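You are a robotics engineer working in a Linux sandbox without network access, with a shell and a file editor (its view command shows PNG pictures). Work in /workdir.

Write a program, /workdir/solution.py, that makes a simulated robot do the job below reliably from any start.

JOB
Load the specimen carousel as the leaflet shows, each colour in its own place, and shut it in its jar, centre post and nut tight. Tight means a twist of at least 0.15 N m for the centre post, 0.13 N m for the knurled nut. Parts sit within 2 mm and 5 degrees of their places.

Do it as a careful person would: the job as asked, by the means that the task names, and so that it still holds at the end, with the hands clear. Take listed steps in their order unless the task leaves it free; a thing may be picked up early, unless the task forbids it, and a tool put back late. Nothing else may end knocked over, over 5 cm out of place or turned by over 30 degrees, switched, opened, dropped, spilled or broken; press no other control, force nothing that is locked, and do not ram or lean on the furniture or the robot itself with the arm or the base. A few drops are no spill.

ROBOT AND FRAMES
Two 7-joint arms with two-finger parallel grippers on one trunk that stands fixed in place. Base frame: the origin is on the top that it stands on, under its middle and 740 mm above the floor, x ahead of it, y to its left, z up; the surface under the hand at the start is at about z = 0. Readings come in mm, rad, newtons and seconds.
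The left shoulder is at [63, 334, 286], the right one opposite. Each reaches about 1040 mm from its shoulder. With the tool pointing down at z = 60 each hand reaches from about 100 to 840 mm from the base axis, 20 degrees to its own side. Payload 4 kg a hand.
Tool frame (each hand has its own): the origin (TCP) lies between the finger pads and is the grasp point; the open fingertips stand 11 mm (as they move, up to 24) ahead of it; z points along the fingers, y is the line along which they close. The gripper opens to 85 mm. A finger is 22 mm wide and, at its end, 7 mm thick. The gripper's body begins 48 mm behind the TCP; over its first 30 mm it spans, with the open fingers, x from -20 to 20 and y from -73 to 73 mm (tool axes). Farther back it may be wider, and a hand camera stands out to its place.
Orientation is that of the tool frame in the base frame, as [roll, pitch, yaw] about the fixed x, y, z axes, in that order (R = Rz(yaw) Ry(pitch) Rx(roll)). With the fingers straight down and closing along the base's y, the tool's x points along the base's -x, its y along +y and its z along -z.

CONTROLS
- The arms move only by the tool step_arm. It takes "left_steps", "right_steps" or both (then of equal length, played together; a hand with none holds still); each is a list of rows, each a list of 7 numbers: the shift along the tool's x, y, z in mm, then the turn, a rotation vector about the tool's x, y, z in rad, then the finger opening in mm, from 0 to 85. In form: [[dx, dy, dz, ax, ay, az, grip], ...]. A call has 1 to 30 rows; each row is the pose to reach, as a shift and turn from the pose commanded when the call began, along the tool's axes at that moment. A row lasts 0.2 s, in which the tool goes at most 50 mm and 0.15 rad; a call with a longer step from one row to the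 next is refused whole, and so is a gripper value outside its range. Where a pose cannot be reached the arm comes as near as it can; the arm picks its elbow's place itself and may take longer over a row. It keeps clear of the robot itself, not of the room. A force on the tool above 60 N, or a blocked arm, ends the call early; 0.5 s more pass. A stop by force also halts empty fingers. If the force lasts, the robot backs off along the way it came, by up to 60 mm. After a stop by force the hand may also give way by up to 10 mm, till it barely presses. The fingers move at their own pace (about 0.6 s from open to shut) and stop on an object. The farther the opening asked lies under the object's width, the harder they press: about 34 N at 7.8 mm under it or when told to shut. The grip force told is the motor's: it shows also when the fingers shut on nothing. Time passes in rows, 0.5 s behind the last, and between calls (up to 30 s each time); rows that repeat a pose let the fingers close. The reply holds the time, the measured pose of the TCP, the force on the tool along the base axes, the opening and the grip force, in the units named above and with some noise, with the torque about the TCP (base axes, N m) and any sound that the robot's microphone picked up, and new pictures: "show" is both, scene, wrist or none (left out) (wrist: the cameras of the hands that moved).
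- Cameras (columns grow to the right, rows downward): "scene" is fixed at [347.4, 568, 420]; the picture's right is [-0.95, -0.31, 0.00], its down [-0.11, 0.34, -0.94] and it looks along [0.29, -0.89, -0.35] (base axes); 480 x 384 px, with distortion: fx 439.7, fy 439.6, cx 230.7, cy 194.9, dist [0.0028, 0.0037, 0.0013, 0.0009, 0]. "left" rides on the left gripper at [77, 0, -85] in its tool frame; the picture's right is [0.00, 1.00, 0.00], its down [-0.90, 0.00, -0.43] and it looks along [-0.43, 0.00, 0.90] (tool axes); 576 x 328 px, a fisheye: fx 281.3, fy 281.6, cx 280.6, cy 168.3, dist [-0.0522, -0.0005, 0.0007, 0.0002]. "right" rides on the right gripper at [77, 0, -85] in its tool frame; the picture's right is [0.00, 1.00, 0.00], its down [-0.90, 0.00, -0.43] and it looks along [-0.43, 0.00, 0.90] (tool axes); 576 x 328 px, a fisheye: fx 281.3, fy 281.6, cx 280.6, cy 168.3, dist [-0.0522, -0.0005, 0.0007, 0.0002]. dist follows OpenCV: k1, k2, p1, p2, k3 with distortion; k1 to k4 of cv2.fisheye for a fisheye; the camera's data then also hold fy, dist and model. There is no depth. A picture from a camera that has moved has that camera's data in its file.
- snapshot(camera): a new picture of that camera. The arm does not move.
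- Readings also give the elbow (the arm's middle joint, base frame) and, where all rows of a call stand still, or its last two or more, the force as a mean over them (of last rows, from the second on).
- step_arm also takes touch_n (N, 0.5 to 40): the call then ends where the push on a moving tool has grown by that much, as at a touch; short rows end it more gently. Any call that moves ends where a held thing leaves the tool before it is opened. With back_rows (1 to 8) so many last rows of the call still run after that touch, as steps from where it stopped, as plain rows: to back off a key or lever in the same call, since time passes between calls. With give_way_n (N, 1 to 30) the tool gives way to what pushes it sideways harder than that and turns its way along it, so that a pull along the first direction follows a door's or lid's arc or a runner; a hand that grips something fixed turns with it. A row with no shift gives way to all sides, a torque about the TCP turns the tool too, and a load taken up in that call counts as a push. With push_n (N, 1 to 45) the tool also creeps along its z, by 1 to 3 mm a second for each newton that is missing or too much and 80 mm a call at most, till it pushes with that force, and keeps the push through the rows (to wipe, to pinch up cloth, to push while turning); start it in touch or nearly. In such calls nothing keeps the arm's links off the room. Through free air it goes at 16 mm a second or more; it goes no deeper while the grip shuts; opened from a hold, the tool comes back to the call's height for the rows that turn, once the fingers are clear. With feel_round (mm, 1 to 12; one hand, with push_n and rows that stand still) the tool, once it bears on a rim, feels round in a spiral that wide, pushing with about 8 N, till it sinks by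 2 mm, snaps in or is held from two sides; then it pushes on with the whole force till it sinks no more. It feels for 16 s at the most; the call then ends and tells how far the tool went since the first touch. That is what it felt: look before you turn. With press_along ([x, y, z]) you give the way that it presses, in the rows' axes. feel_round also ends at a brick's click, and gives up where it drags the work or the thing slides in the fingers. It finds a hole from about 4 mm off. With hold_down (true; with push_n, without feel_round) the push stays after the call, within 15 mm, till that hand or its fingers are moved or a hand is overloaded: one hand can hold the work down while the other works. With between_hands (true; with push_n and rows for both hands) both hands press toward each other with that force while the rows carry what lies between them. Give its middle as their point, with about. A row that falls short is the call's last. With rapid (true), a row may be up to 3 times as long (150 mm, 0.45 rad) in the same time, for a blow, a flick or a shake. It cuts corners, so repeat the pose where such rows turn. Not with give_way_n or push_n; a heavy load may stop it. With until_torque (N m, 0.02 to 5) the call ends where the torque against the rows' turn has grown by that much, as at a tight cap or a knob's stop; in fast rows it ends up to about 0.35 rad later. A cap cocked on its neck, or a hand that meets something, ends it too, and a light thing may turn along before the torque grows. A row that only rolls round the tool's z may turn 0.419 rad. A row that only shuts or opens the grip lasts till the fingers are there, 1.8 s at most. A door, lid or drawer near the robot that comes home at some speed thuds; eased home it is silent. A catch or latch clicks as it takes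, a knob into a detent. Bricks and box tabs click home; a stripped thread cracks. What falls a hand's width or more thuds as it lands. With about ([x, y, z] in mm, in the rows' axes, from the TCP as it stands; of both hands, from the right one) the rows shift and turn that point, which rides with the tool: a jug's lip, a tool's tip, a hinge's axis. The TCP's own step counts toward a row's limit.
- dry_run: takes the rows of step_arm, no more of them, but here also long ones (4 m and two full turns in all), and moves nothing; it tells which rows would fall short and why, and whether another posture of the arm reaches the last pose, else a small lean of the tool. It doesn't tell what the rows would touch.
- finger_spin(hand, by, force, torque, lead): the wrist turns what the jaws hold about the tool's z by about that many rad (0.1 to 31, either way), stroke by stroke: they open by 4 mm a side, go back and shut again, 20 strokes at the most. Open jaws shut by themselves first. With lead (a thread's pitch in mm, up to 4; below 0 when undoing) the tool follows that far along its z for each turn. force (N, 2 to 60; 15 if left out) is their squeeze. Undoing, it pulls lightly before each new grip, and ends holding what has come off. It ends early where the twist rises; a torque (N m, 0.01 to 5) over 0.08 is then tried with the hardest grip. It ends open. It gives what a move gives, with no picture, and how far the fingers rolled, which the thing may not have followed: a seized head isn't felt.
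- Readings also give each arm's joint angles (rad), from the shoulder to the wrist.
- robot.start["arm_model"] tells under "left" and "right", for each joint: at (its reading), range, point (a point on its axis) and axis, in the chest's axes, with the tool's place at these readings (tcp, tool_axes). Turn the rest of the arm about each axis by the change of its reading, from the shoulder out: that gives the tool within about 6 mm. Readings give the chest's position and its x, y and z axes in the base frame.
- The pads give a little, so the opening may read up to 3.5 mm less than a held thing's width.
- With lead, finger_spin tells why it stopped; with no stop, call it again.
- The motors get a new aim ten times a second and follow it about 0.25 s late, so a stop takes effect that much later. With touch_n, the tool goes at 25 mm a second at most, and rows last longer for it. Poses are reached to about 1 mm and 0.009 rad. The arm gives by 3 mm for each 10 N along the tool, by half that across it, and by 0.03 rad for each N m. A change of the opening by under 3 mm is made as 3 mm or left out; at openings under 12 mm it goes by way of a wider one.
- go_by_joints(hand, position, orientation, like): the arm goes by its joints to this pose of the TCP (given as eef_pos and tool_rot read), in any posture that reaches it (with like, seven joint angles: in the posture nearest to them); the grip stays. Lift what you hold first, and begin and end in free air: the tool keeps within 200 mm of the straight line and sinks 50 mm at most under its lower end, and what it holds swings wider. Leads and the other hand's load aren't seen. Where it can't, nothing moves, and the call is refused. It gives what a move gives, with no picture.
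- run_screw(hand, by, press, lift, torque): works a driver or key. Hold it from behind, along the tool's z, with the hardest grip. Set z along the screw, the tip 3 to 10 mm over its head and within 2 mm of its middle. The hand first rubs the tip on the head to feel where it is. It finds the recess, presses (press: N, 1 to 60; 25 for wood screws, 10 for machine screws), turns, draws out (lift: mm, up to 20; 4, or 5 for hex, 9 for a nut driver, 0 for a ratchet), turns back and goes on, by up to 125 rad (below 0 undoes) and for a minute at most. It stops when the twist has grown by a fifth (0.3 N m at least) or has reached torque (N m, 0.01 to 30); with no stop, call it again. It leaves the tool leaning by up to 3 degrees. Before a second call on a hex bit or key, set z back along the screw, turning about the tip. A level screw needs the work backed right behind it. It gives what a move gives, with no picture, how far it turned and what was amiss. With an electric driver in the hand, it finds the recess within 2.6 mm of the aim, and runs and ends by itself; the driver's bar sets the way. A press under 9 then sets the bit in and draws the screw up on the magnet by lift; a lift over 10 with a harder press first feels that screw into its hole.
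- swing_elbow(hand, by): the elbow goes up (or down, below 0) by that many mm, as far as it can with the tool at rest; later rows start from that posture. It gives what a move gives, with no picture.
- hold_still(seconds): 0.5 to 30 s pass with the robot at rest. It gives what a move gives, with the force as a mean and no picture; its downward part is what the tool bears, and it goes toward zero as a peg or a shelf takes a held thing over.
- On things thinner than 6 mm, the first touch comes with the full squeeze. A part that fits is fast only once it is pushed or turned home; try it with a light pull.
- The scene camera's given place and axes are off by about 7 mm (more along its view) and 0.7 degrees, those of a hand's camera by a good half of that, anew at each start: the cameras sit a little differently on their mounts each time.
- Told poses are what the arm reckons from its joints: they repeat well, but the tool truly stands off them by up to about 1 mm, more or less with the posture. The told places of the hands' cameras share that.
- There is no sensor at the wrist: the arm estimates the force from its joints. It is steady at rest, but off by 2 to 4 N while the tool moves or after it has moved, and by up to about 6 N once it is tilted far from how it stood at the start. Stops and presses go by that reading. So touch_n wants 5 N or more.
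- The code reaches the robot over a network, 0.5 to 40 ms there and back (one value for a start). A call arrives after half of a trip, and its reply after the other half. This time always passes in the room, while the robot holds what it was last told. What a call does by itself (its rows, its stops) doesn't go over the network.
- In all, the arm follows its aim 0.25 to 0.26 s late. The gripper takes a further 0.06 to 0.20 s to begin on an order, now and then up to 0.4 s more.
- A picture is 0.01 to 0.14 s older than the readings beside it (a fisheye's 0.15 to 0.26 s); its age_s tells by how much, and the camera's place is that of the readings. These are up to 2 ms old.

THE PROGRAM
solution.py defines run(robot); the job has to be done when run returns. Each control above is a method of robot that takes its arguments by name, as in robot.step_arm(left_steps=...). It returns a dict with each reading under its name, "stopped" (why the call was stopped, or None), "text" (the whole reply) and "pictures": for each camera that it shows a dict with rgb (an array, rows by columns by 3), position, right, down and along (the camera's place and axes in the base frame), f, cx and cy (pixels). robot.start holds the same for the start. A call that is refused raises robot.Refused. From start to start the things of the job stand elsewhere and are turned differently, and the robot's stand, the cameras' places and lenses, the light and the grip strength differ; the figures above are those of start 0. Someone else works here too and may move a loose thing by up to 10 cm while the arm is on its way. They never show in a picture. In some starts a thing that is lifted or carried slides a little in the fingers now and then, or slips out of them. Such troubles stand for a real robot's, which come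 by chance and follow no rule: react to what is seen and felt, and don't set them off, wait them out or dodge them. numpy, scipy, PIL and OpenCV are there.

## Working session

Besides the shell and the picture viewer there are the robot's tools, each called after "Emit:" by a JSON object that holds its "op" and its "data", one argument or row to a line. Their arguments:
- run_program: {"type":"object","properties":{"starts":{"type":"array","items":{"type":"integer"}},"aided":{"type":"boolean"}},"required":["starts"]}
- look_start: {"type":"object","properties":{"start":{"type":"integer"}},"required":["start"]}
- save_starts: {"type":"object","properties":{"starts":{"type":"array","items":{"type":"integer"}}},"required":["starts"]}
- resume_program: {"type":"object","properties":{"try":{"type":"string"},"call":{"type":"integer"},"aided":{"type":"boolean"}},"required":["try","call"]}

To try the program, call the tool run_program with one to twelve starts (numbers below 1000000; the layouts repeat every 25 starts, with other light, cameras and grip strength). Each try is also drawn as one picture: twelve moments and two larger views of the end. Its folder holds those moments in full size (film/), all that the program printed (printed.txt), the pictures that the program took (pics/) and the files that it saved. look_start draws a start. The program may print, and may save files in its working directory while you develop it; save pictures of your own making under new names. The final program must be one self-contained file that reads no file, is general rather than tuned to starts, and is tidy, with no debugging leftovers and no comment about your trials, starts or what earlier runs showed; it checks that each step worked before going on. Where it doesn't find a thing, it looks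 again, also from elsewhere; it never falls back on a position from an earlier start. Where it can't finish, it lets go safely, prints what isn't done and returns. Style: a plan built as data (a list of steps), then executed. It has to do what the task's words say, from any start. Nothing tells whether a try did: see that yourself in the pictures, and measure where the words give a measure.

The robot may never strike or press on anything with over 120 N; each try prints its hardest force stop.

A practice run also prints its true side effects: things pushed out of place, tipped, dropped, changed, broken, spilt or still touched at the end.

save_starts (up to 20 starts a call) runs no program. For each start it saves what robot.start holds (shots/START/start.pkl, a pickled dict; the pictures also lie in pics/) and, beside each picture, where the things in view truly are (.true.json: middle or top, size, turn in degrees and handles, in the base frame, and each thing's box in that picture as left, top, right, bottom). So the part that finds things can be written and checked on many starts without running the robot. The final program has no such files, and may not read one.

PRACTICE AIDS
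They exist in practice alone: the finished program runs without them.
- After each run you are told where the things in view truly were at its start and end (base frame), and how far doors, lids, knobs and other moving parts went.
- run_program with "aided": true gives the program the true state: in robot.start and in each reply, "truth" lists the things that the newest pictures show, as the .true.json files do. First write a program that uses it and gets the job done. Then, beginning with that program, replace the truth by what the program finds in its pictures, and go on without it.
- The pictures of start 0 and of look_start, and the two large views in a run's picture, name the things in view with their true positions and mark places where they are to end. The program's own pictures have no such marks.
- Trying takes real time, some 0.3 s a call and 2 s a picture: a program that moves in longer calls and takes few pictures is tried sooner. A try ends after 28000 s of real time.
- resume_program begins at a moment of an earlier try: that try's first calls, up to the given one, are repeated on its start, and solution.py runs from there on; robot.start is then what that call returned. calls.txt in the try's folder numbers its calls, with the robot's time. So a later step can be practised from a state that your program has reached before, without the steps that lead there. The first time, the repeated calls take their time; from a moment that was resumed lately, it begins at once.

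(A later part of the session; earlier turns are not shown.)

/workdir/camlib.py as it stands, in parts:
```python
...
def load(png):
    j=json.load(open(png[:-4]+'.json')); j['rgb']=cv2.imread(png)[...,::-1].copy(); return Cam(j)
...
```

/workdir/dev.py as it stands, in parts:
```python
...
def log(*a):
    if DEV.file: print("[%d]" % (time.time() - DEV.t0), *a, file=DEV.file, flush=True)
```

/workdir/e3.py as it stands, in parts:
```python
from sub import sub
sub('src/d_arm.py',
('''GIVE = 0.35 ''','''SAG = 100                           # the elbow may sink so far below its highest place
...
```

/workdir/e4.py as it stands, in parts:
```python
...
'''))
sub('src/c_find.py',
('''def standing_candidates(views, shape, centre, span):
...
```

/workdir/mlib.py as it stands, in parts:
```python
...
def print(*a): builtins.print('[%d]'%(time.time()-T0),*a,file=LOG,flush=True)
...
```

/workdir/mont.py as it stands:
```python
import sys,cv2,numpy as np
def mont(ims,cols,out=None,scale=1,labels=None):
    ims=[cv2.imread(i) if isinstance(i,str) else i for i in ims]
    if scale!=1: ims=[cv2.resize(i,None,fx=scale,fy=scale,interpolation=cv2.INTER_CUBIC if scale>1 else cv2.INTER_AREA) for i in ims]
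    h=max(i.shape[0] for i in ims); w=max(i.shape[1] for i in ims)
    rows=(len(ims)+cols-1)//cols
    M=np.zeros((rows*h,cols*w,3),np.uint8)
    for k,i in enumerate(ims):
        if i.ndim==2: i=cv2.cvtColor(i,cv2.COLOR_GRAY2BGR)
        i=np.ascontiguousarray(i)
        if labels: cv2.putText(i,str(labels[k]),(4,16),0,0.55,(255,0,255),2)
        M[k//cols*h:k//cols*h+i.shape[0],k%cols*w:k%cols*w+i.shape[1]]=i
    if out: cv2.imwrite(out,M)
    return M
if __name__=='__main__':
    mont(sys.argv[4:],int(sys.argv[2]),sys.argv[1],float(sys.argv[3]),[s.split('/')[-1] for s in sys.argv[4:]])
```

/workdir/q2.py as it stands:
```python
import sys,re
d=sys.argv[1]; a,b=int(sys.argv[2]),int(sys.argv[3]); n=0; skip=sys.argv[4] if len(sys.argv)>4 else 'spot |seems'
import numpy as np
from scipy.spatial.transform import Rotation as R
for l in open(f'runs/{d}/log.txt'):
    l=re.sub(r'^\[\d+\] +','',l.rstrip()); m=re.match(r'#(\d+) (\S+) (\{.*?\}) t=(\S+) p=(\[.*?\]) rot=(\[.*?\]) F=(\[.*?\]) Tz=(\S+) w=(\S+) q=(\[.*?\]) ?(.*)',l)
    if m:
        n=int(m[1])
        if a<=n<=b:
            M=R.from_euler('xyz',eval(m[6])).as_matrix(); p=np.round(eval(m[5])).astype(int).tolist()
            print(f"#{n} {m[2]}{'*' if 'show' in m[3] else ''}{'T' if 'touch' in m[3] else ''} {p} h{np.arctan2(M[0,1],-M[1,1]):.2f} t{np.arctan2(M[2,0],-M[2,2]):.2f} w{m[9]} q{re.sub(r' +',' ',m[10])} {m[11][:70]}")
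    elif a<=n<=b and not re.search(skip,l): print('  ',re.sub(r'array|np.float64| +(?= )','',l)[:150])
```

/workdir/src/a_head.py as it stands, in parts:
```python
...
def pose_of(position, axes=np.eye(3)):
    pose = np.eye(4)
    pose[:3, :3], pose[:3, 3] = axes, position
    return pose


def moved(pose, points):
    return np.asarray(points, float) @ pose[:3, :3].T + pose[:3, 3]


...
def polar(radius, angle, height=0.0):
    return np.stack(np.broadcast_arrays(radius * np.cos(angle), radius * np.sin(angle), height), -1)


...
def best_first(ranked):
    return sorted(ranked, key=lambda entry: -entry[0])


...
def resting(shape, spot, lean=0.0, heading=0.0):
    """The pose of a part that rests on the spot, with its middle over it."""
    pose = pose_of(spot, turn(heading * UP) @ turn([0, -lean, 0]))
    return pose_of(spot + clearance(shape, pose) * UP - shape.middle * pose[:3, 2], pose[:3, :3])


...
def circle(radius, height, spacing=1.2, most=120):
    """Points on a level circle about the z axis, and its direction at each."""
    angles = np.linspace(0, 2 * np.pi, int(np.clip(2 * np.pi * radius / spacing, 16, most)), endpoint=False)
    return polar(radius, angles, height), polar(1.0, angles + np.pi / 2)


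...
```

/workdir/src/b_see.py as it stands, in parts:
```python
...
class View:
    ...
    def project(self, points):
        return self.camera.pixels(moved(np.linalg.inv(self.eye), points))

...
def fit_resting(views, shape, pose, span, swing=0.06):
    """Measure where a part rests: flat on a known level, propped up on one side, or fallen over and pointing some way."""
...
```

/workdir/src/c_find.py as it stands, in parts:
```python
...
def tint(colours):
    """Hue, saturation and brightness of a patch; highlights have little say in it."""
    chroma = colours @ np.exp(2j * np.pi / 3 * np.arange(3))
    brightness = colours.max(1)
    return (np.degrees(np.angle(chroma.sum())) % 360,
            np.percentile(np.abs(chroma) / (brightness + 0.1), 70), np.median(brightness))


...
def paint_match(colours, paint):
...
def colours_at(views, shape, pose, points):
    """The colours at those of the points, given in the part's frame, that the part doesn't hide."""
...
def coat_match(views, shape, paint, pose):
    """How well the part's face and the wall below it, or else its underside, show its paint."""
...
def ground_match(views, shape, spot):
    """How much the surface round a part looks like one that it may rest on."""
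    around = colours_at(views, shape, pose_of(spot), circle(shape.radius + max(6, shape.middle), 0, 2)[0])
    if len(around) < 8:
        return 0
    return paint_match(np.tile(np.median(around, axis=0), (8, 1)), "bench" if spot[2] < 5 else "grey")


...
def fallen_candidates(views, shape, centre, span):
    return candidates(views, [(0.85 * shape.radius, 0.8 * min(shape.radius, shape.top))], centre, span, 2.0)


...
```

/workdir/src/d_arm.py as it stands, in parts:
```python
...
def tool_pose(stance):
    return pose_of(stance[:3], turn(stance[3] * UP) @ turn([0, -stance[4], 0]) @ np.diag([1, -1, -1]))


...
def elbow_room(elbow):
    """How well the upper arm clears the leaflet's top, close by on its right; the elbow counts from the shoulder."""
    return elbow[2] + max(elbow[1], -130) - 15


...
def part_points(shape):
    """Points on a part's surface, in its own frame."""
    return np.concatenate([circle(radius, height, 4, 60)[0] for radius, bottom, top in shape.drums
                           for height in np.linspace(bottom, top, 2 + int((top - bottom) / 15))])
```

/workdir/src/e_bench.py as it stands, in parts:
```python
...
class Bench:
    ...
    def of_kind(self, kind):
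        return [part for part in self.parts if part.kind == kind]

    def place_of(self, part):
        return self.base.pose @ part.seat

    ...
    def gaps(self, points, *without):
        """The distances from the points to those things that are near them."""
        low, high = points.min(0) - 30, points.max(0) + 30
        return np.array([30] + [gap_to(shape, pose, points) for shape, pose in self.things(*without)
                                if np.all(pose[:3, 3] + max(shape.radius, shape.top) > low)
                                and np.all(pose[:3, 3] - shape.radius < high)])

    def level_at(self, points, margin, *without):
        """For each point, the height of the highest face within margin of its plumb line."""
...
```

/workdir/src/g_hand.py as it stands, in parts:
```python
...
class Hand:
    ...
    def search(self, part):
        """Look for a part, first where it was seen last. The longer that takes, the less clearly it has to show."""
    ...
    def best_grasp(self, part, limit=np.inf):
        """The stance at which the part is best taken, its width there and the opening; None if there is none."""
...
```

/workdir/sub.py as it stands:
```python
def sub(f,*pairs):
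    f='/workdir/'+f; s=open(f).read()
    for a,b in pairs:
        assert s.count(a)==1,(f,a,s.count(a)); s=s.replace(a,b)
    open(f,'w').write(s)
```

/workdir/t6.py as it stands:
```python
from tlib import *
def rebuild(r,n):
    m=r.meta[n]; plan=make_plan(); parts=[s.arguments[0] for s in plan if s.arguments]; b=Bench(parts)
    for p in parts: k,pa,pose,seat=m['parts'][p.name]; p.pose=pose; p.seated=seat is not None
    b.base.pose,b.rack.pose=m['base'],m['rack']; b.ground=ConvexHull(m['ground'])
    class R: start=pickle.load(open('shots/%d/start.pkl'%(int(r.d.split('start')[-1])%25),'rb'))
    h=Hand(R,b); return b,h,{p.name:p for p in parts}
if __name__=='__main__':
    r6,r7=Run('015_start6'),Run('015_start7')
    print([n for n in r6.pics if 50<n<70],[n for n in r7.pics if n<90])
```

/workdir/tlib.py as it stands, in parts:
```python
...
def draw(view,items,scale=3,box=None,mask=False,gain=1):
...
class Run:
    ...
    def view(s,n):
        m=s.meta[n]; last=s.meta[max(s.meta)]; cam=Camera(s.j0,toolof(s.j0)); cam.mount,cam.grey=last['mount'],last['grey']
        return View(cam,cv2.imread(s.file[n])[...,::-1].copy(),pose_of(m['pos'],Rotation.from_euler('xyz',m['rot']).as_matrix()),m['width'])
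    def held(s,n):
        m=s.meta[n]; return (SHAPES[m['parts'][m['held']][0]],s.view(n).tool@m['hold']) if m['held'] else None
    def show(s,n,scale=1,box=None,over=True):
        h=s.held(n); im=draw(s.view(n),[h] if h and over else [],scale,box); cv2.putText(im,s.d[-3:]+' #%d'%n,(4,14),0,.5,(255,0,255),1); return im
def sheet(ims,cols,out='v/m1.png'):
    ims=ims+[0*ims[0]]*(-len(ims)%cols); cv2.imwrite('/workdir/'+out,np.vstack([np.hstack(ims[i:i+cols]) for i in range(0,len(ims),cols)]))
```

View /workdir/v/m1.png

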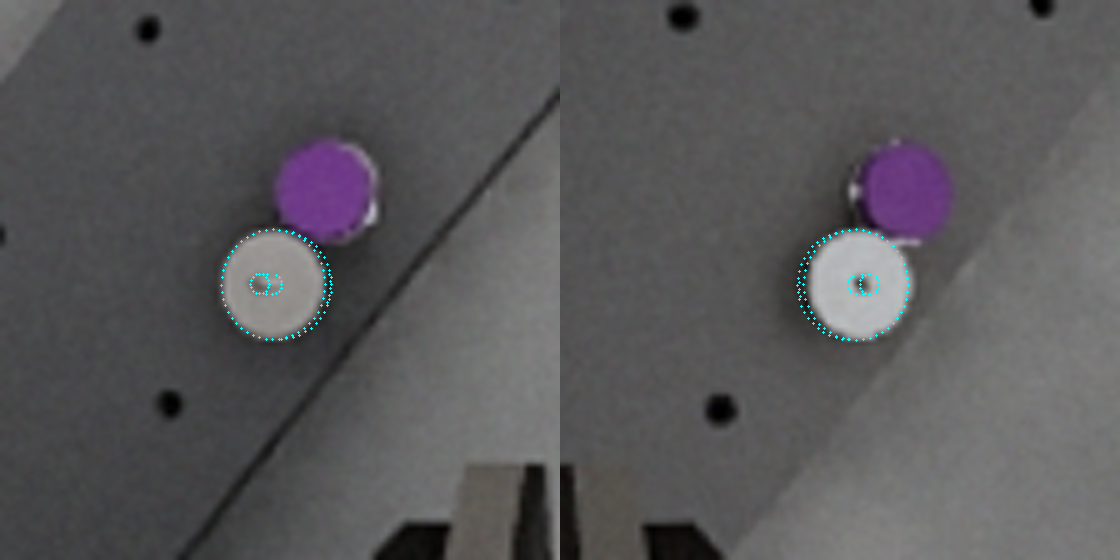

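```bash
cd /workdir && cat > t7b.py <<'E'
from t6 import *
r=Run('015_start7'); b,h,P=rebuild(r,232); p=P['green stub']; c=np.array([527,-68,12.])
for ns in ((231,232),(233,234)):
    V=[r.view(n) for n in ns]
    pose,share=fit_resting(V,p.shape,resting(p.shape,c,np.pi),2,.3)
    around=colours_at(V,p.shape,pose_of(c),circle(15.2,0,2)[0])
    print(ns,pose[:3,3],'share %.2f coat %.2f ground %.2f'%(share,coat_match(V,p.shape,p.paint,pose),ground_match(V,p.shape,c)),np.median(around,0),tint(colours_at(V,p.shape,pose,circle(7,0,3)[0])))
    print([ (round(s,2),sp) for s,sp in best_first(fallen_candidates(V,p.shape,c,30))][:3], V[0].camera.grey)
    for v in V: print('  ',tint(colours_at([v],p.shape,pose,circle(7,0,3)[0])))
p.pose=pose; print(h.best_grasp(p)); print('purple',P['purple stub'].pose[:3,3])
sheet([draw(r.view(n),[(p.shape,pose)],4,(None,None,70)) for n in (233,234)],2)
E
python3 t7b.py
```

```text
(231, 232) [527.28 -67.9   20.8 ] share 0.68 coat 1.00 ground 0.18 [0.57 0.44 0.55] (np.float64(33.831743145670835), np.float64(0.027229473687825172), np.float64(1.1923118829727173))
[(np.float32(0.69), array([527., -68.,  12.])), (np.float32(0.6), array([544., -78.,  12.])), (np.float32(0.13), array([504., -58.,  12.]))] [180. 175. 171.]
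   (np.float64(28.136259714048357), np.float64(0.029724748740474143), np.float64(1.0715603232383728))
   (np.float64(205.9755383723757), np.float64(0.018412806989270745), np.float64(1.3212319612503052))
(233, 234) [527.29 -67.9   20.8 ] share 0.77 coat 1.00 ground 0.00 [0.71 0.47 0.7 ] (np.float64(209.77748876919708), np.float64(0.04023035658734568), np.float64(1.2773396372795105))
[(np.float32(0.66), array([527., -68.,  12.])), (np.float32(0.63), array([544., -77.,  12.])), (np.float32(0.15), array([549., -97.,  12.]))] [180. 175. 171.]
   (np.float64(28.808571462930136), np.float64(0.031826006070255035), np.float64(1.0606119632720947))
   (np.float64(209.27301672270977), np.float64(0.04059629387268647), np.float64(1.4875274300575256))
(array([535.88, -71.05,  40.16,  -0.35,  -0.31]), 18, 30)
purple [543.93 -74.96  12.  ]
```

```bash
cd /workdir && cat > t8.py <<'E'
import json,numpy as np
np.set_printoptions(precision=0,suppress=True)
def ray(s,px):
    j=json.load(open(f'shots/{s}/pics/000_scene.json')); d=np.array(j['along'])+np.array(j['right'])*(px[0]-j['cx'])/j['f']+np.array(j['down'])*(px[1]-j['cy'])/j['fy']; return np.array(j['position']),d
def foot(s,px,z=0): o,d=ray(s,px); return o+d*(z-o[2])/d[2]
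for s,n,f in((2,(338,197),(237,110)),(5,(379,243),(214,203)),(8,(347,215),(213,159))): print(s,foot(s,n),foot(s,f),np.linalg.norm(foot(s,n)-foot(s,f)))
n,f=foot(5,(379,243)),foot(5,(214,203)); u=(f-n)/np.linalg.norm(f-n); o,d=ray(5,(248,89)); t=o+d*((f-o)@u)/(d@u); print(t,t-f,n+t-f)
E
python3 t8.py; cat lf.py | head -30; python3 - <<'E'
import cv2,numpy as np
ims=[cv2.resize(cv2.imread(f'/workdir/shots/{s}/pics/000_scene.png'),None,fx=1,fy=1) for s in (5,0,11,17)]
cv2.imwrite('/workdir/v/m1.png',np.vstack([np.hstack(ims[:2]),np.hstack(ims[2:])]))
E
```

```text
2 [ 345. -336.    0.] [ 613. -654.    0.] 416.3909483028397
5 [ 317. -278.   -0.] [ 641. -509.    0.] 397.7806711724797
8 [ 281. -291.    0.] [ 555. -596.    0.] 409.94987639071684
[ 557. -627.  250.] [ -84. -118.  250.] [ 233. -396.  250.]
import pickle,re,sys,glob,numpy as np
from scipy.spatial import ConvexHull
n=np.array([np.cos(np.radians(-130)),np.sin(np.radians(-130))])
for d in sorted(glob.glob('runs/013_start*')):
    M=pickle.load(open(d+'/meta.pkl','rb')); G=next(m['ground'] for k,m in sorted(M.items()) if m['held']); H=ConvexHull(G); E=H.equations
    out=[]
    for l in open(d+'/log.txt'):
        m=re.search(r'seems (.*?) (\d\.\d\d) \[(.*?)\]',l)
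        if m and float(m[2])>.4:
            p=np.array(m[3].split(),float)[:2]; f=lambda c:(E[E[:,:2]@n>c]@np.r_[p,1]).max()
            if p@n-(G@n).max()>-20: out.append((m[1][:9],m[2],tuple(int(v) for v in p),int(p@n-(G@n).max()),int(f(.9)),int(f(.75))))
    print(d[-6:],'support %.0f'%(G@n).max(),sorted(set(out),key=lambda o:o[3])[:6])
```

View /workdir/v/m1.png

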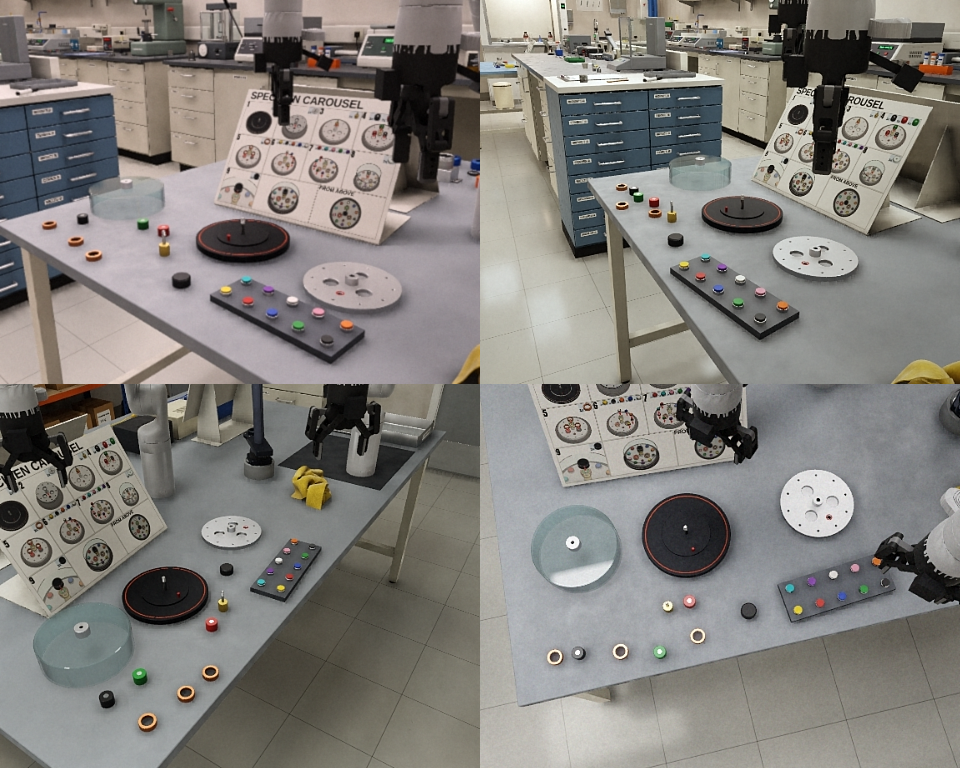

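```bash
cd /workdir && cat > t9.py <<'E'
import glob,re,numpy as np,os
out=[]
for d in sorted(glob.glob('runs/01[0-5]_start*')):
    if not os.path.exists(d+'/log.txt'): continue
    pr=open(d+'/printed.txt').read() if os.path.exists(d+'/printed.txt') else ''
    best={}
    for l in open(d+'/log.txt'):
        m=re.search(r'q=\[(.*?)\] ?(.*)',l)
        if m:
            q=np.array(m[1].split(),float); y,z=421*np.sin(q[1])*np.sin(q[0]),421*np.cos(q[1])
            if z<110 and -110<y<20: out.append((int(y),int(z),d[5:],'STOP' if 'force' in m[2] or 'block' in m[2] else ''))
for lo in range(-110,20,20):
    print(lo,sorted({o for o in out if lo<=o[0]<lo+20},key=lambda o:o[1])[:5])
E
python3 t9.py; python3 q2.py 015_start5 0 400 | grep -n -i "collar" | head -30
```

```text
-110 [(-102, 79, '014_start3', '')]
-90 [(-82, 71, '013_start20', ''), (-82, 71, '013_start415', ''), (-82, 71, '011_start307', ''), (-82, 71, '013_start21', ''), (-82, 71, '013_start19', '')]
-70 [(-52, 108, '015_start2', '')]
-50 [(-41, 29, '013_start20', ''), (-41, 29, '013_start19', ''), (-41, 71, '013_start19', ''), (-41, 71, '013_start21', ''), (-41, 71, '012_start16', '')]
-30 [(-16, 50, '015_start1', ''), (-24, 67, '014_start4', ''), (-12, 96, '015_start7', ''), (-24, 96, '015_start7', ''), (-16, 100, '015_start7', '')]
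-10 [(0, 29, '013_start20', ''), (-4, 29, '014_start6', ''), (0, 71, '013_start22', ''), (0, 71, '013_start20', ''), (0, 71, '013_start19', '')]
10 [(16, 46, '014_start8', ''), (12, 63, '015_start5', ''), (12, 83, '015_start5', ''), (12, 96, '015_start7', '')]
199:   === STEP put the black mount's collar in its place
200:   grasp black mount's collar [ 990.33 -430.89 25.54 -0.28 0.84] width 30.0 opening 42.0
202:   measure black mount's collar shift [-2.08 0.94 0. ] share 0.95 paint 1.00
206:   TROUBLE the fingers didn't get hold of the black mount's collar
207:   === STEP put the black mount's collar in its place
214:   TROUBLE there is no room to take the black mount's collar
215:   === STEP put the black mount's collar in its place
222:   TROUBLE there is no room to take the black mount's collar
223:   === STEP put the black mount's collar in its place
230:   TROUBLE there is no room to take the black mount's collar
231:   === STEP put the black mount's collar in its place
238:   TROUBLE there is no room to take the black mount's collar
239:   === STEP put the black mount's collar in its place
246:   TROUBLE there is no room to take the black mount's collar
247:   === STEP put the black mount's collar in its place
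254:   TROUBLE there is no room to take the black mount's collar
255:   === STEP put the black mount's collar in its place
262:   TROUBLE there is no room to take the black mount's collar
```

```bash
cd /workdir && cp -r src src_015 && python3 - <<'E'
from sub import sub
sub('src/d_arm.py',("return elbow[2] + max(elbow[1], -130) - 15","return elbow[2] + max(1.25 * elbow[1], -160) + 15"))
sub('src/c_find.py',("""    return paint_match(np.tile(np.median(around, axis=0), (8, 1)), "bench" if spot[2] < 5 else "grey")
""","""    brightness = around.mean(1, keepdims=True) + 0.01
    usual = np.median(around / brightness, axis=0) * np.median(brightness)
    return paint_match(np.tile(usual, (8, 1)), "bench" if spot[2] < 5 else "grey")
"""))
E
cat > room.py <<'E'
from t6 import *
import collections
def cases(where,N,seed=0,kind='stub'):
    rng=np.random.default_rng(seed)
    R=[(r,rebuild(r,n)) for r,n in ((Run('015_start6'),40),(Run('015_start7'),50),(Run('015_start8'),40),(Run('015_start11'),40))]
    for k in range(N):
        r,(b,h,P)=R[k%4]; stubs=b.of_kind('stub'); holes=rng.permutation(np.array([(x,y,12.) for x in(-96,-48,0,48,96) for y in(-24,24)])); i=rng.integers(10)
        for p in b.parts:
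            if p.kind not in('lid','nut','stub'): p.seated=True; p.pose=b.place_of(p)
        for j,s in enumerate(stubs):
            s.seated=j<i; s.pose=b.place_of(s) if j<i else pose_of(moved(b.rack.pose,holes[j])); s.misses=[]
        p=stubs[i]; p.pose=None
        for _ in range(9999):
            if where=='rack': spot=moved(b.rack.pose,[rng.uniform(-135,135),rng.uniform(-60,60),0])
            else: spot=b.base.pose[:3,3]*(1,1,0)+polar(np.sqrt(rng.uniform(0,1))*112,rng.uniform(0,7))
            spot[2]=b.level_at(spot[None],-2)[0]
            if spot[2] not in(0,12) and abs(spot[2]-15)>1 and abs(spot[2]-30)>1: continue
            q=resting(p.shape,spot,np.radians(rng.choice([47,47,97,180,180])),rng.uniform(0,7))
            if b.gaps(moved(q,part_points(p.shape))+[0,0,.5],p).min()>(-1 if spot[2]==0 and 0 else 0): break
        p.pose=q; yield b,h,p,spot
if __name__=='__main__':
    for where in sys.argv[2:]:
        C=collections.Counter(); t=time.time()
        for b,h,p,spot in cases(where,int(sys.argv[1])):
            g=h.best_grasp(p); lean=round(np.degrees(np.arccos(p.pose[2,2])))
            askew=g is not None and abs(tool_pose(g[0])[:3,1]@p.pose[:3,2])>.01
            C['none' if g is None else 'askew' if askew else 'ok']+=1
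            if g is None: print(where,lean,moved(np.linalg.inv((b.rack if where=='rack' else b.base).pose),spot).round(),'r %.0f'%np.hypot(*(spot-b.base.pose[:3,3])[:2]))
        print(where,C,'%.2f s each'%((time.time()-t)/int(sys.argv[1])))
E
timeout 550 python3 room.py 120 rack plate
```

```text
/workdir/room.py:25: RuntimeWarning: invalid value encountered in arccos
  g=h.best_grasp(p); lean=round(np.degrees(np.arccos(p.pose[2,2])))
Traceback (most recent call last):
  File "/workdir/room.py", line 25, in <module>
    g=h.best_grasp(p); lean=round(np.degrees(np.arccos(p.pose[2,2])))
                            ~~~~~^^^^^^^^^^^^^^^^^^^^^^^^^^^^^^^^^^^^
ValueError: cannot convert float NaN to integer
```

```bash
cd /workdir && sed -i 's/np.arccos(p.pose\[2,2\])/np.arccos(np.clip(p.pose[2,2],-1,1))/' room.py && timeout 570 python3 room.py 120 rack plate
```

```text
(no output)
```

```bash
cd /workdir && pgrep -fa "room.py|mock.py"; diff -r src src_015; timeout 200 python3 -u room.py 8 rack plate
```

```text
diff -r src/c_find.py src_015/c_find.py
65,67c65
<     brightness = around.mean(1, keepdims=True) + 0.01
<     usual = np.median(around / brightness, axis=0) * np.median(brightness)
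<     return paint_match(np.tile(usual, (8, 1)), "bench" if spot[2] < 5 else "grey")
---
>     return paint_match(np.tile(np.median(around, axis=0), (8, 1)), "bench" if spot[2] < 5 else "grey")
diff -r src/d_arm.py src_015/d_arm.py
70c70
<     return elbow[2] + max(1.25 * elbow[1], -160) + 15
---
>     return elbow[2] + max(elbow[1], -130) - 15
rack Counter({'askew': 4, 'ok': 4}) 1.59 s each
plate Counter({'ok': 7, 'askew': 1}) 1.66 s each
```

```bash
cd /workdir && (OMP_NUM_THREADS=1 timeout 500 python3 -u room.py 80 rack > /tmp/r1.txt 2>&1 & OMP_NUM_THREADS=1 timeout 500 python3 -u room.py 80 plate > /tmp/r2.txt 2>&1; wait); cat /tmp/r1.txt /tmp/r2.txt
```

```text
rack Counter({'ok': 52, 'askew': 28}) 1.55 s each
plate 47 [30. -6. 30.] r 30
plate 47 [-30.  37.  30.] r 48
plate 97 [21. -1. 30.] r 21
plate 180 [32.  1. 30.] r 32
plate 97 [-59.  16.  30.] r 61
plate Counter({'ok': 53, 'askew': 22, 'none': 5}) 3.15 s each
```

```bash
cd /workdir && for s in 6 7 8 11; do echo "-- $s"; grep -h "DROP\|TROUBLE\|grasp .*stub\|aside\|close 0.[5-9]" runs/015_start$s/log.txt | grep -v "   37\.[0-9]* .* 0\.  *\] width 18.0" | sed 's/^\[[0-9]*\] //; s/  */ /g' | cut -c1-95 | head -48 | awk '{printf "%s | ",$0} END{print ""}' | sed 's/ stub//g; s/opening/o/g; s/width/w/g; s/TROUBLE the [a-z]* slipped out of the fingers | //g' | fold -w 4000; done
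```

```text
-- 6
=== STEP move the left hand aside | grasp yellow [573.57 -73.15 37.96 0.47 0. ] w 18.0 o 30.0 | DROP yellow row 6 of 16 [ 550.87 -179.68 66.51] | close 0.64 [ 560. -189. -0.] -0.12 | grasp yellow [ 561.76 -196.51 27.88 -1.3 0. ] w 18.0 o 30.0 | aside yellow [ 555.37 -179.49 26.17 -1.11 0.89] rest 0.82 | close 0.75 [ 559. -187. 0.] 0.69 | grasp yellow [ 564.79 -200.66 26.97 1.96 0.84] w 18.0 o 30.0 | grasp black [420.92 46.62 37.96 0.82 0. ] w 18.0 o 30.0 | grasp orange [391.62 7.97 37.96 0.8 0. ] w 18.0 o 30.0 | DROP orange row 1 of 21 [396.47 -12.79 57.96] | close 0.86 [419. -48. 0.] 0.69 | TROUBLE there is no room to take the orange | close 0.79 [419. -48. 0.] 0.69 | TROUBLE there is no room to take the orange | close 0.79 [419. -48. 0.] 0.69 | TROUBLE there is no room to take the orange | close 0.85 [419. -48. 0.] 0.69 | TROUBLE there is no room to take the orange | close 0.80 [419. -48. 0.] 0.69 | TROUBLE there is no room to take the orange | close 0.81 [419. -49. 0.] 0.69 | TROUBLE there is no room to take the orange | close 0.76 [419. -48. 0.] 0.69 | TROUBLE there is no room to take the orange | 
-- 7
=== STEP move the left hand aside | close 0.96 [ 932. -480. 0.] 1.00 | grasp yellow [611.92 -69.34 37.96 0.45 0. ] w 18.0 o 30.0 | DROP yellow row 11 of 16 [ 517.14 -251. 88.9 ] | close 0.80 [ 518. -252. 30.] -0.14 | grasp yellow [ 513.41 -258.62 57.83 -2.15 0. ] w 18.0 o 30.0 | aside yellow [ 486.13 -191.43 26.16 -1.09 0.89] rest 0.82 | close 0.76 [ 491. -199. 0.] 0.69 | grasp yellow [ 497.6 -206.95 31.83 2.2 0.73] w 18.0 o 30.0 | grasp black [464.66 57.33 37.96 0.77 0. ] w 18.0 o 30.0 | grasp white [507.24 -43.36 37.96 0.58 0. ] w 18.0 o 30.0 | DROP white row 4 of 22 [ 500.16 -123.27 58.2 ] | close 0.53 [ 502. -162. 0.] -1.00 | grasp white [ 510.41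 -158.79 28.16 0.37 -0.31] w 18.0 o 30.0 | aside white [ 486.39 -149.42 23.11 -0.67 1.05] rest 1.69 | close 0.68 [ 503. -161. -0.] -0.14 | grasp white [ 508.28 -166.39 27.83 -0.77 0. ] w 18.0 o 30.0 | close 0.57 [ 503. -162. -0.] -0.14 | grasp white [ 508.38 -167. 27.84 -0.75 0. ] w 18.0 o 30.0 | aside white [ 495.63 -151.62 26.55 -1.02 0.89] rest 0.82 | close 0.75 [ 498. -161. 0.] 0.70 | grasp white [ 503.65 -173.72 27.39 2.01 0.73] w 18.0 o 30.0 | aside white [ 576.56 -427.99 27.25 -1.25 0.63] rest 0.82 | close 0.68 [ 583. -440. -0.] 0.68 | grasp white [ 579.17 -428.22 29.79 -1.28 0.84] w 18.0 o 30.0 | grasp red [574.92 -38.05 37.96 0.52 0. ] w 18.0 o 30.0 | grasp pink [470.26 -12.19 37.96 0.67 0. ] w 18.0 o 30.0 | grasp pink [467.98 -15.79 37.96 0.67 0. ] w 18.0 o 30.0 | DROP pink row 11 of 23 [ 539.5 -209.24 66.51] | close 0.66 [ 585. -185. 0.] -1.00 | grasp pink [ 594.16 -182.87 28.16 0.28 -0.31] w 18.0 o 30.0 | aside pink [ 567.05 -185.22 22.77 -0.79 1.05] rest 1.69 | close 0.73 [ 579. -200. -0.] -0.14 | grasp pink [ 584.94 -204.87 27.84 -0.73 0. ] w 18.0 o 30.0 | close 0.67 [ 579. -200. -0.] -0.14 | grasp pink [ 581.97 -202.62 28.37 -0.79 0.1 ] w 18.0 o 30.0 | aside pink [ 575.46 -187.81 24.14 -1.14 0.99] rest 0.82 | close 0.79 [ 580. -198. 0.] 0.69 | grasp pink [ 585.37 -208.58 30.38 2. 0.73] w 18.0 o 30.0 | grasp green [501.65 24.76 37.96 0.69 0. ] w 18.0 o 30.0 | DROP green row 4 of 22 [519.09 -52.59 57.96] | grasp green [ 831.93 -286.82 28.2 -1. 0.52] w 18.0 o 30.0 | TROUBLE there is no room to take the green | TROUBLE there is no room to take the green | 
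-- 8
=== STEP move the left hand aside | DROP yellow row 12 of 16 [ 561.82 -307.89 88.47] | close 0.59 [ 565. -309. 30.] 0.69 | grasp yellow [ 564.93 -309.02 56.78 -0.24 0. ] w 18.0 o 30.0 | close 0.59 [ 565. -309. 30.] 0.69 | grasp yellow [ 564.94 -308.56 56.77 -0.41 0. ] w 18.0 o 30.0 | aside yellow [ 578.42 -254.77 26.62 1.55 0. ] rest 0.82 | close 0.66 [ 576. -253. 0.] 0.69 | grasp yellow [ 569.41 -247.73 26.81 -0.67 0. ] w 18.0 o 30.0 | aside yellow [ 571.95 -246.91 26.66 -0.89 0. ] rest 0.82 | close 0.61 [ 577. -253. 0.] 0.69 | grasp yellow [ 569.8 -246.4 31.8 -0.75 0.73] w 18.0 o 30.0 | grasp black [446.14 44.48 37.96 0.78 0. ] w 18.0 o 30.0 | DROP black row 5 of 24 [465.41 -51.2 67.3 ] | close 0.55 [485. -28. 12.] -0.13 | grasp black [492.28 -30.24 39.85 -0.35 0. ] w 18.0 o 30.0 | aside black [391.03 -67.84 27.35 -0.74 0.89] rest 0.82 | close 0.61 [396. -73. -0.] 0.67 | grasp black [404.97 -81.11 29.65 2.38 0.84] w 18.0 o 30.0 | close 0.64 [396. -73. -0.] 0.68 | grasp black [404.82 -81.4 29.77 2.39 0.84] w 18.0 o 30.0 | grasp orange [405.25 17.21 37.96 0.8 0. ] w 18.0 o 30.0 | grasp blue [499.52 -36.81 37.96 0.6 0. ] w 18.0 o 30.0 | grasp white [458.85 -63.32 37.96 0.6 0. ] w 18.0 o 30.0 | DROP red row 7 of 24 [ 528.7 -209.42 66.4 ] | close 0.50 [ 547. -235. 0.] -1.00 | grasp red [ 555.64 -233.57 28.16 0.2 -0.31] w 18.0 o 30.0 | aside red [ 533.55 -221.49 22.78 -0.85 1.05] rest 1.69 | grasp red [ 550.99 -242. 27.86 -0.76 0. ] w 18.0 o 30.0 | aside red [ 544.18 -243.8 25.9 1.6 0.89] rest 0.82 | close 0.57 [ 544. -234. -0.] 0.68 | grasp red [ 543.64 -234.1 26.78 -1.37 0. ] w 18.0 o 30.0 | aside red [ 544.54 -236.4 26.73 -0.85 0. ] rest 0.82 | close 0.62 [ 544. -236. -0.] 0.67 | grasp red [ 536.21 -224.21 26.64 -0.98 0.84] w 18.0 o 30.0 | grasp pink [431.99 -23.39 37.96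 0.7 0. ] w 18.0 o 30.0 | DROP pink row 2 of 27 [446.75 -60.53 58.7 ] | grasp pink [466.65 -81.71 40.16 -0.13 -0.31] w 18.0 o 30.0 | aside pink [ 412.26 -123.98 23.79 -0.55 1.05] rest 1.69 | close 0.57 [ 428. -139. -0.] -0.13 | grasp pink [ 435.48 -141.58 27.86 -0.39 0. ] w 18.0 o 30.0 | aside pink [ 423.74 -127.48 25.6 -0.9 0.89] rest 0.82 | close 0.67 [ 428. -134. 0.] 0.69 | grasp pink [ 434.02 -146.64 26.88 2.03 0.84] w 18.0 o 30.0 | 
-- 11
=== STEP move the left hand aside | grasp black [483.67 19.32 37.96 0.7 0. ] w 18.0 o 30.0 | DROP black row 6 of 22 [511.67 -92.17 67.2 ] | close 0.62 [ 628. -228. 0.] -0.12 | grasp black [ 631.76 -226.89 27.87 0.01 0. ] w 18.6 o 30.6 | aside black [ 665.15 -165.06 22.76 -0.79 1.05] rest 0.82 | close 0.78 [ 674. -175. 0.] 0.68 | grasp black [ 673.9 -175.38 26.79 0.1 0. ] w 18.0 o 30.0 | aside black [ 674.32 -175.02 27.2 -1.49 0. ] rest 0.82 | close 0.64 [ 675. -175. -0.] 0.68 | grasp black [ 677.43 -187.97 28.24 1.74 0.84] w 18.0 o 30.0 | grasp orange [453.06 -19.37 37.96 0.68 0. ] w 18.0 o 30.0 | DROP orange row 2 of 21 [462.35 -58.53 57.96] | close 0.52 [451. -87. 0.] -1.00 | grasp orange [458.61 -82. 28.16 0.57 -0.31] w 18.0 o 30.0 | aside orange [433.36 -76.88 22.76 -0.48 1.05] rest 1.69 | close 0.63 [451. -84. -0.] -0.14 | grasp orange [454.94 -85.82 28.37 -0.49 0.1 ] w 18.0 o 24.0 | aside orange [454.18 -94.71 23.55 1.97 0.99] rest 0.82 | close 0.61 [450. -85. 0.] 0.69 | grasp orange [447.44 -74.73 31.83 -1.32 0.73] w 18.0 o 30.0 | TROUBLE the orange didn't go in | aside orange [ 487.93 -258.41 32.43 -0.89 0.68] rest 0.82 | close 0.60 [ 492. -264. 12.] 1.00 | grasp blue [558.06 -43.62 37.96 0.53 0. ] w 18.0 o 30.0 | grasp white [527.47 -80.48 37.96 0.5 0. ] w 18.0 o 30.0 | grasp red [595.3 -74.06 37.96 0.45 0. ] w 18.0 o 30.0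 | grasp red [593.14 -77.73 37.96 0.45 0. ] w 18.0 o 30.0 | DROP red row 17 of 23 [ 572.34 -398.45 101.04] | close 0.66 [ 579. -427. 29.] -1.00 | grasp red [ 578.59 -435.7 57.6 -1.57 -0.31] w 18.0 o 30.0 | aside red [ 457.06 -367.36 23.15 -1.17 1.05] rest 1.69 | close 0.77 [ 463. -386. -0.] -0.14 | grasp red [ 464.75 -389.41 28.36 -1.11 0.1 ] w 18.0 o 24.0 | aside red [ 432.26 -313.46 23.55 -1.37 0.99] rest 0.82 | close 0.73 [ 435. -324. -0.] 0.68 | grasp red [ 437.82 -338.34 27.59 1.8 0.73] w 18.0 o 30.0 | DROP pink row 6 of 24 [ 537.02 -157.86 58.2 ] | close 0.51 [ 550. -182. 0.] -1.00 | grasp pink [ 558.75 -179.74 28.16 0.3 -0.31] w 18.0 o 30.0 | aside pink [ 478.56 -133.73 23.19 -0.63 1.05] rest 1.69 | close 0.65 [ 494. -145. -0.] -0.15 | grasp pink [ 500.07 -150.5 27.81 -0.71 0. ] w 18.0 o 30.0 | aside pink [ 489.25 -137.95 26.14 -0.98 0.89] rest 0.82 | 
```

```bash
cd /workdir && n=$(grep -n "orange stub didn't go in" runs/015_start11/log.txt | cut -d: -f1); a=$(sed -n "1,${n}p" runs/015_start11/log.txt | grep -o "#[0-9]* " | tail -1 | tr -d '# '); echo $a; python3 q2.py 015_start11 $((a-6)) $((a+28)) | cut -c1-170 | sed 's/ q\[.*\]//'
```

```text
115
#109 step[11]* [440, -46, 65] h-1.32 t0.73 w30.4/0 
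   measure orange stub shift [ 0.51 -0.8 0. ] share 0.75 paint 1.00
#110 step[10]T [447, -76, 31] h-1.26 t0.74 w30.4/0 
#111 step[1] [447, -76, 31] h-1.26 t0.74 w17.6/22 
#112 step[19]* [538, -318, 80] h0.21 t-0.08 w16.6/22 
   hold orange stub [-7.59 0. 26.19] shift [ 0.22 -0.48 -0. ] 0.65 free [ 0.2 -0.33 0.88] [-0. 4.07 0. ] 0.82
   carousel [ 584.21 -355.63 -0.4 ] 39.9 shift [ 0.01 -0.68 -0.55] share 1.00
   hole [-1.07 -0.46 0. ]
#113 step[12]T [538, -319, 65] h0.20 t-0.15 w16.3/22 stopped in row 9 (right hand): the force on the tool changed by as muc
   lower orange stub [-0.16 -0.39 9.92] comp [-0.27 0.25]
#114 step[5] [540, -320, 61] h0.23 t-0.14 w16.6/22
#115 step[1] [537, -322, 62] h0.23 t-0.15 w16.6/22 
   felt [-1.06 -3.19 6.32]
   TROUBLE the orange stub didn't go in
   === STEP put the orange stub in its place
#116 step[2] [537, -322, 91] h0.23 t-0.15 w16.6/22 
   aside orange stub [ 487.93 -258.41 32.43 -0.89 0.68] rest 0.82
#117 step[15]* [486, -260, 55] h-0.89 t0.68 w16.6/22 
#118 step[10]T [488, -259, 38] h-0.89 t0.68 w16.6/22 stopped in row 8 (right hand): the force on the tool changed by as muc
   lower orange stub [-0.33 -0.29 5.47] comp [0. 0.]
#119 step[1] [488, -259, 38] h-0.89 t0.68 w26.9/0 
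#120 step[4]* [488, -258, 83] h-0.89 t0.68 w26.2/0 
#121 step[11]* [465, -327, 138] h0.00 t0.43 w14.4/0 
#122 step[7]* [467, -202, 137] h0.00 t0.45 w14.4/0 
#123 step[7]* [463, -308, 74] h0.00 t0.28 w14.4/0 
#124 step[6]* [480, -215, 68] h0.00 t0.32 w14.7/0 
   close 0.60 [ 492. -264. 12.] 1.00
   grasp orange stub [ 491.88 -263.73 37.96 0.16 0. ] width 18.0 opening 30.0
#125 step[6]* [492, -264, 83] h0.16 t0.00 w29.4/0 
   measure orange stub shift [1.22 0.56 0. ] share 0.72 paint 1.00
#126 step[10]T [492, -263, 38] h0.17 t0.00 w29.4/0 
#127 step[1] [492, -263, 38] h0.17 t0.00 w16.3/22 
#128 step[10]* [527, -321, 80] h0.03 t0.00 w16.3/21 
   hold orange stub [ 0.69 0. 25.7 ] shift [ 0.79 0.28 -0. ] 0.68 free [-2.29 -0.19 4.31] [-0. -2.27 -0. ] 0.65
   carousel [ 584.76 -355.36 0.34] 41.0 shift [0.55 0.26 0.74] share 0.97
   hole [-0.87 -1.03 0. ]
#129 step[11]T [526, -323, 68] h0.03 t0.00 w16.3/22 stopped in row 7 (right hand): the force on the tool changed by as muc
   lower orange stub [ 0.56 -0.44 11.56] comp [0.68 0.09]
#130 step[5] [528, -323, 60] h0.03 t0.00 w16.3/21 stopped i
   felt [ 2.46 -0.64 3.56]
#131 step[1] [528, -323, 60] h0.03 t0.00 w25.3/0 
#132 step[4]* [528, -323, 104] h0.03 t0.00 w25.3/0 
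   left orange stub [-0.52 -1.68 0. ] share 0.84
   === STEP put the blue stub in its place
   grasp blue stub [558.06 -43.62 37.96 0.53 0. ] width 18.0 opening 30.0
#133 step[11]* [558, -44, 82] h0.53 t0.00 w30.4/0 
   measure blue stub shift [-1.12 -2.83 0. ] share 0.65 paint 1.00
#134 step[10]T [557, -47, 37] h0.53 t0.00 w30.1/0 
#135 step[1] [557, -46, 38] h0.53 t-0.00 w17.9/22 
#136 step[21]* [520, -361, 80] h-0.05 t0.00 w17.9/22 
   hold blue stub [-0.16 0. 25.9 ] shift [ 1.94 -0.18 -0. ] 0.66 free [ 2.08 -0.14 -0.18] [-0. 0.51 0. ] 0.68
   carousel [ 584.62 -355.62 0.18] 41.5 shift [-0.15 -0.25 -0.16] share 0.99
   hole [-0.49 -0.37 0. ]
#137 step[12]T [517, -363, 56] h-0.05 t0.00 w17.9/22 stopped in row 12 (right hand): the force on the tool changed by as mu
   lower blue stub [ 0.35 -0.22 -0.18] comp [-0.39 -0.09]
#138 step[1] [517, -363, 56] h-0.05 t0.00 w26.2/0 
#139 step[4]* [517, -362, 101] h-0.05 t0.00 w26.2/0 
   left blue stub [-0.17 -0.68 0. ] share 0.80
   === STEP put the white stub in its place
   grasp white stub [527.47 -80.48 37.96 0.5 0. ] width 18.0 opening 30.0
#140 step[11]* [527, -80, 83] h0.50 t0.00 w29.4/0 
   measure white stub shift [-1.71 -1.93 0. ] share 0.63 paint 1.00
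#141 step[10]T [526, -82, 38] h0.50 t0.00 w29.4/0 
#142 step[1] [526, -82, 38] h0.50 t0.00 w17.9/22 
#143 step[21]* [536, -399, 80] h-0.13 t0.00 w17.9/22 
   hold white stub [-0.45 0. 26.1 ] shift [ 1.3 -0.1 -0. ] 0.70 free [ 0.11 -0.17 1.5 ] [-0. -1.54 -0. ] 0.79
   carousel [ 584.66 -355.3 -0.56] 41.8 shift [ 0.04 0.32 -0.74] share 0.89
   hole [-0.7 -0.09 0. ]
```

```bash
cd /workdir && cat > t10.py <<'E'
from tlib import *
r=Run('015_start11')
ims=[]
for n,c in ((112,None),(120,(492,-264,10)),(124,(492,-264,10)),(125,(492,-264,10)),(128,None),(132,(526,-322,35))):
    v=r.view(n); p=v.project(np.array([c if c else r.held(n)[1][:3,3]],float))[0]
    ims.append(r.show(n,3,(p[0],p[1],55)))
sheet(ims,3)
E
python3 t10.py
```

```text
(no output)
```

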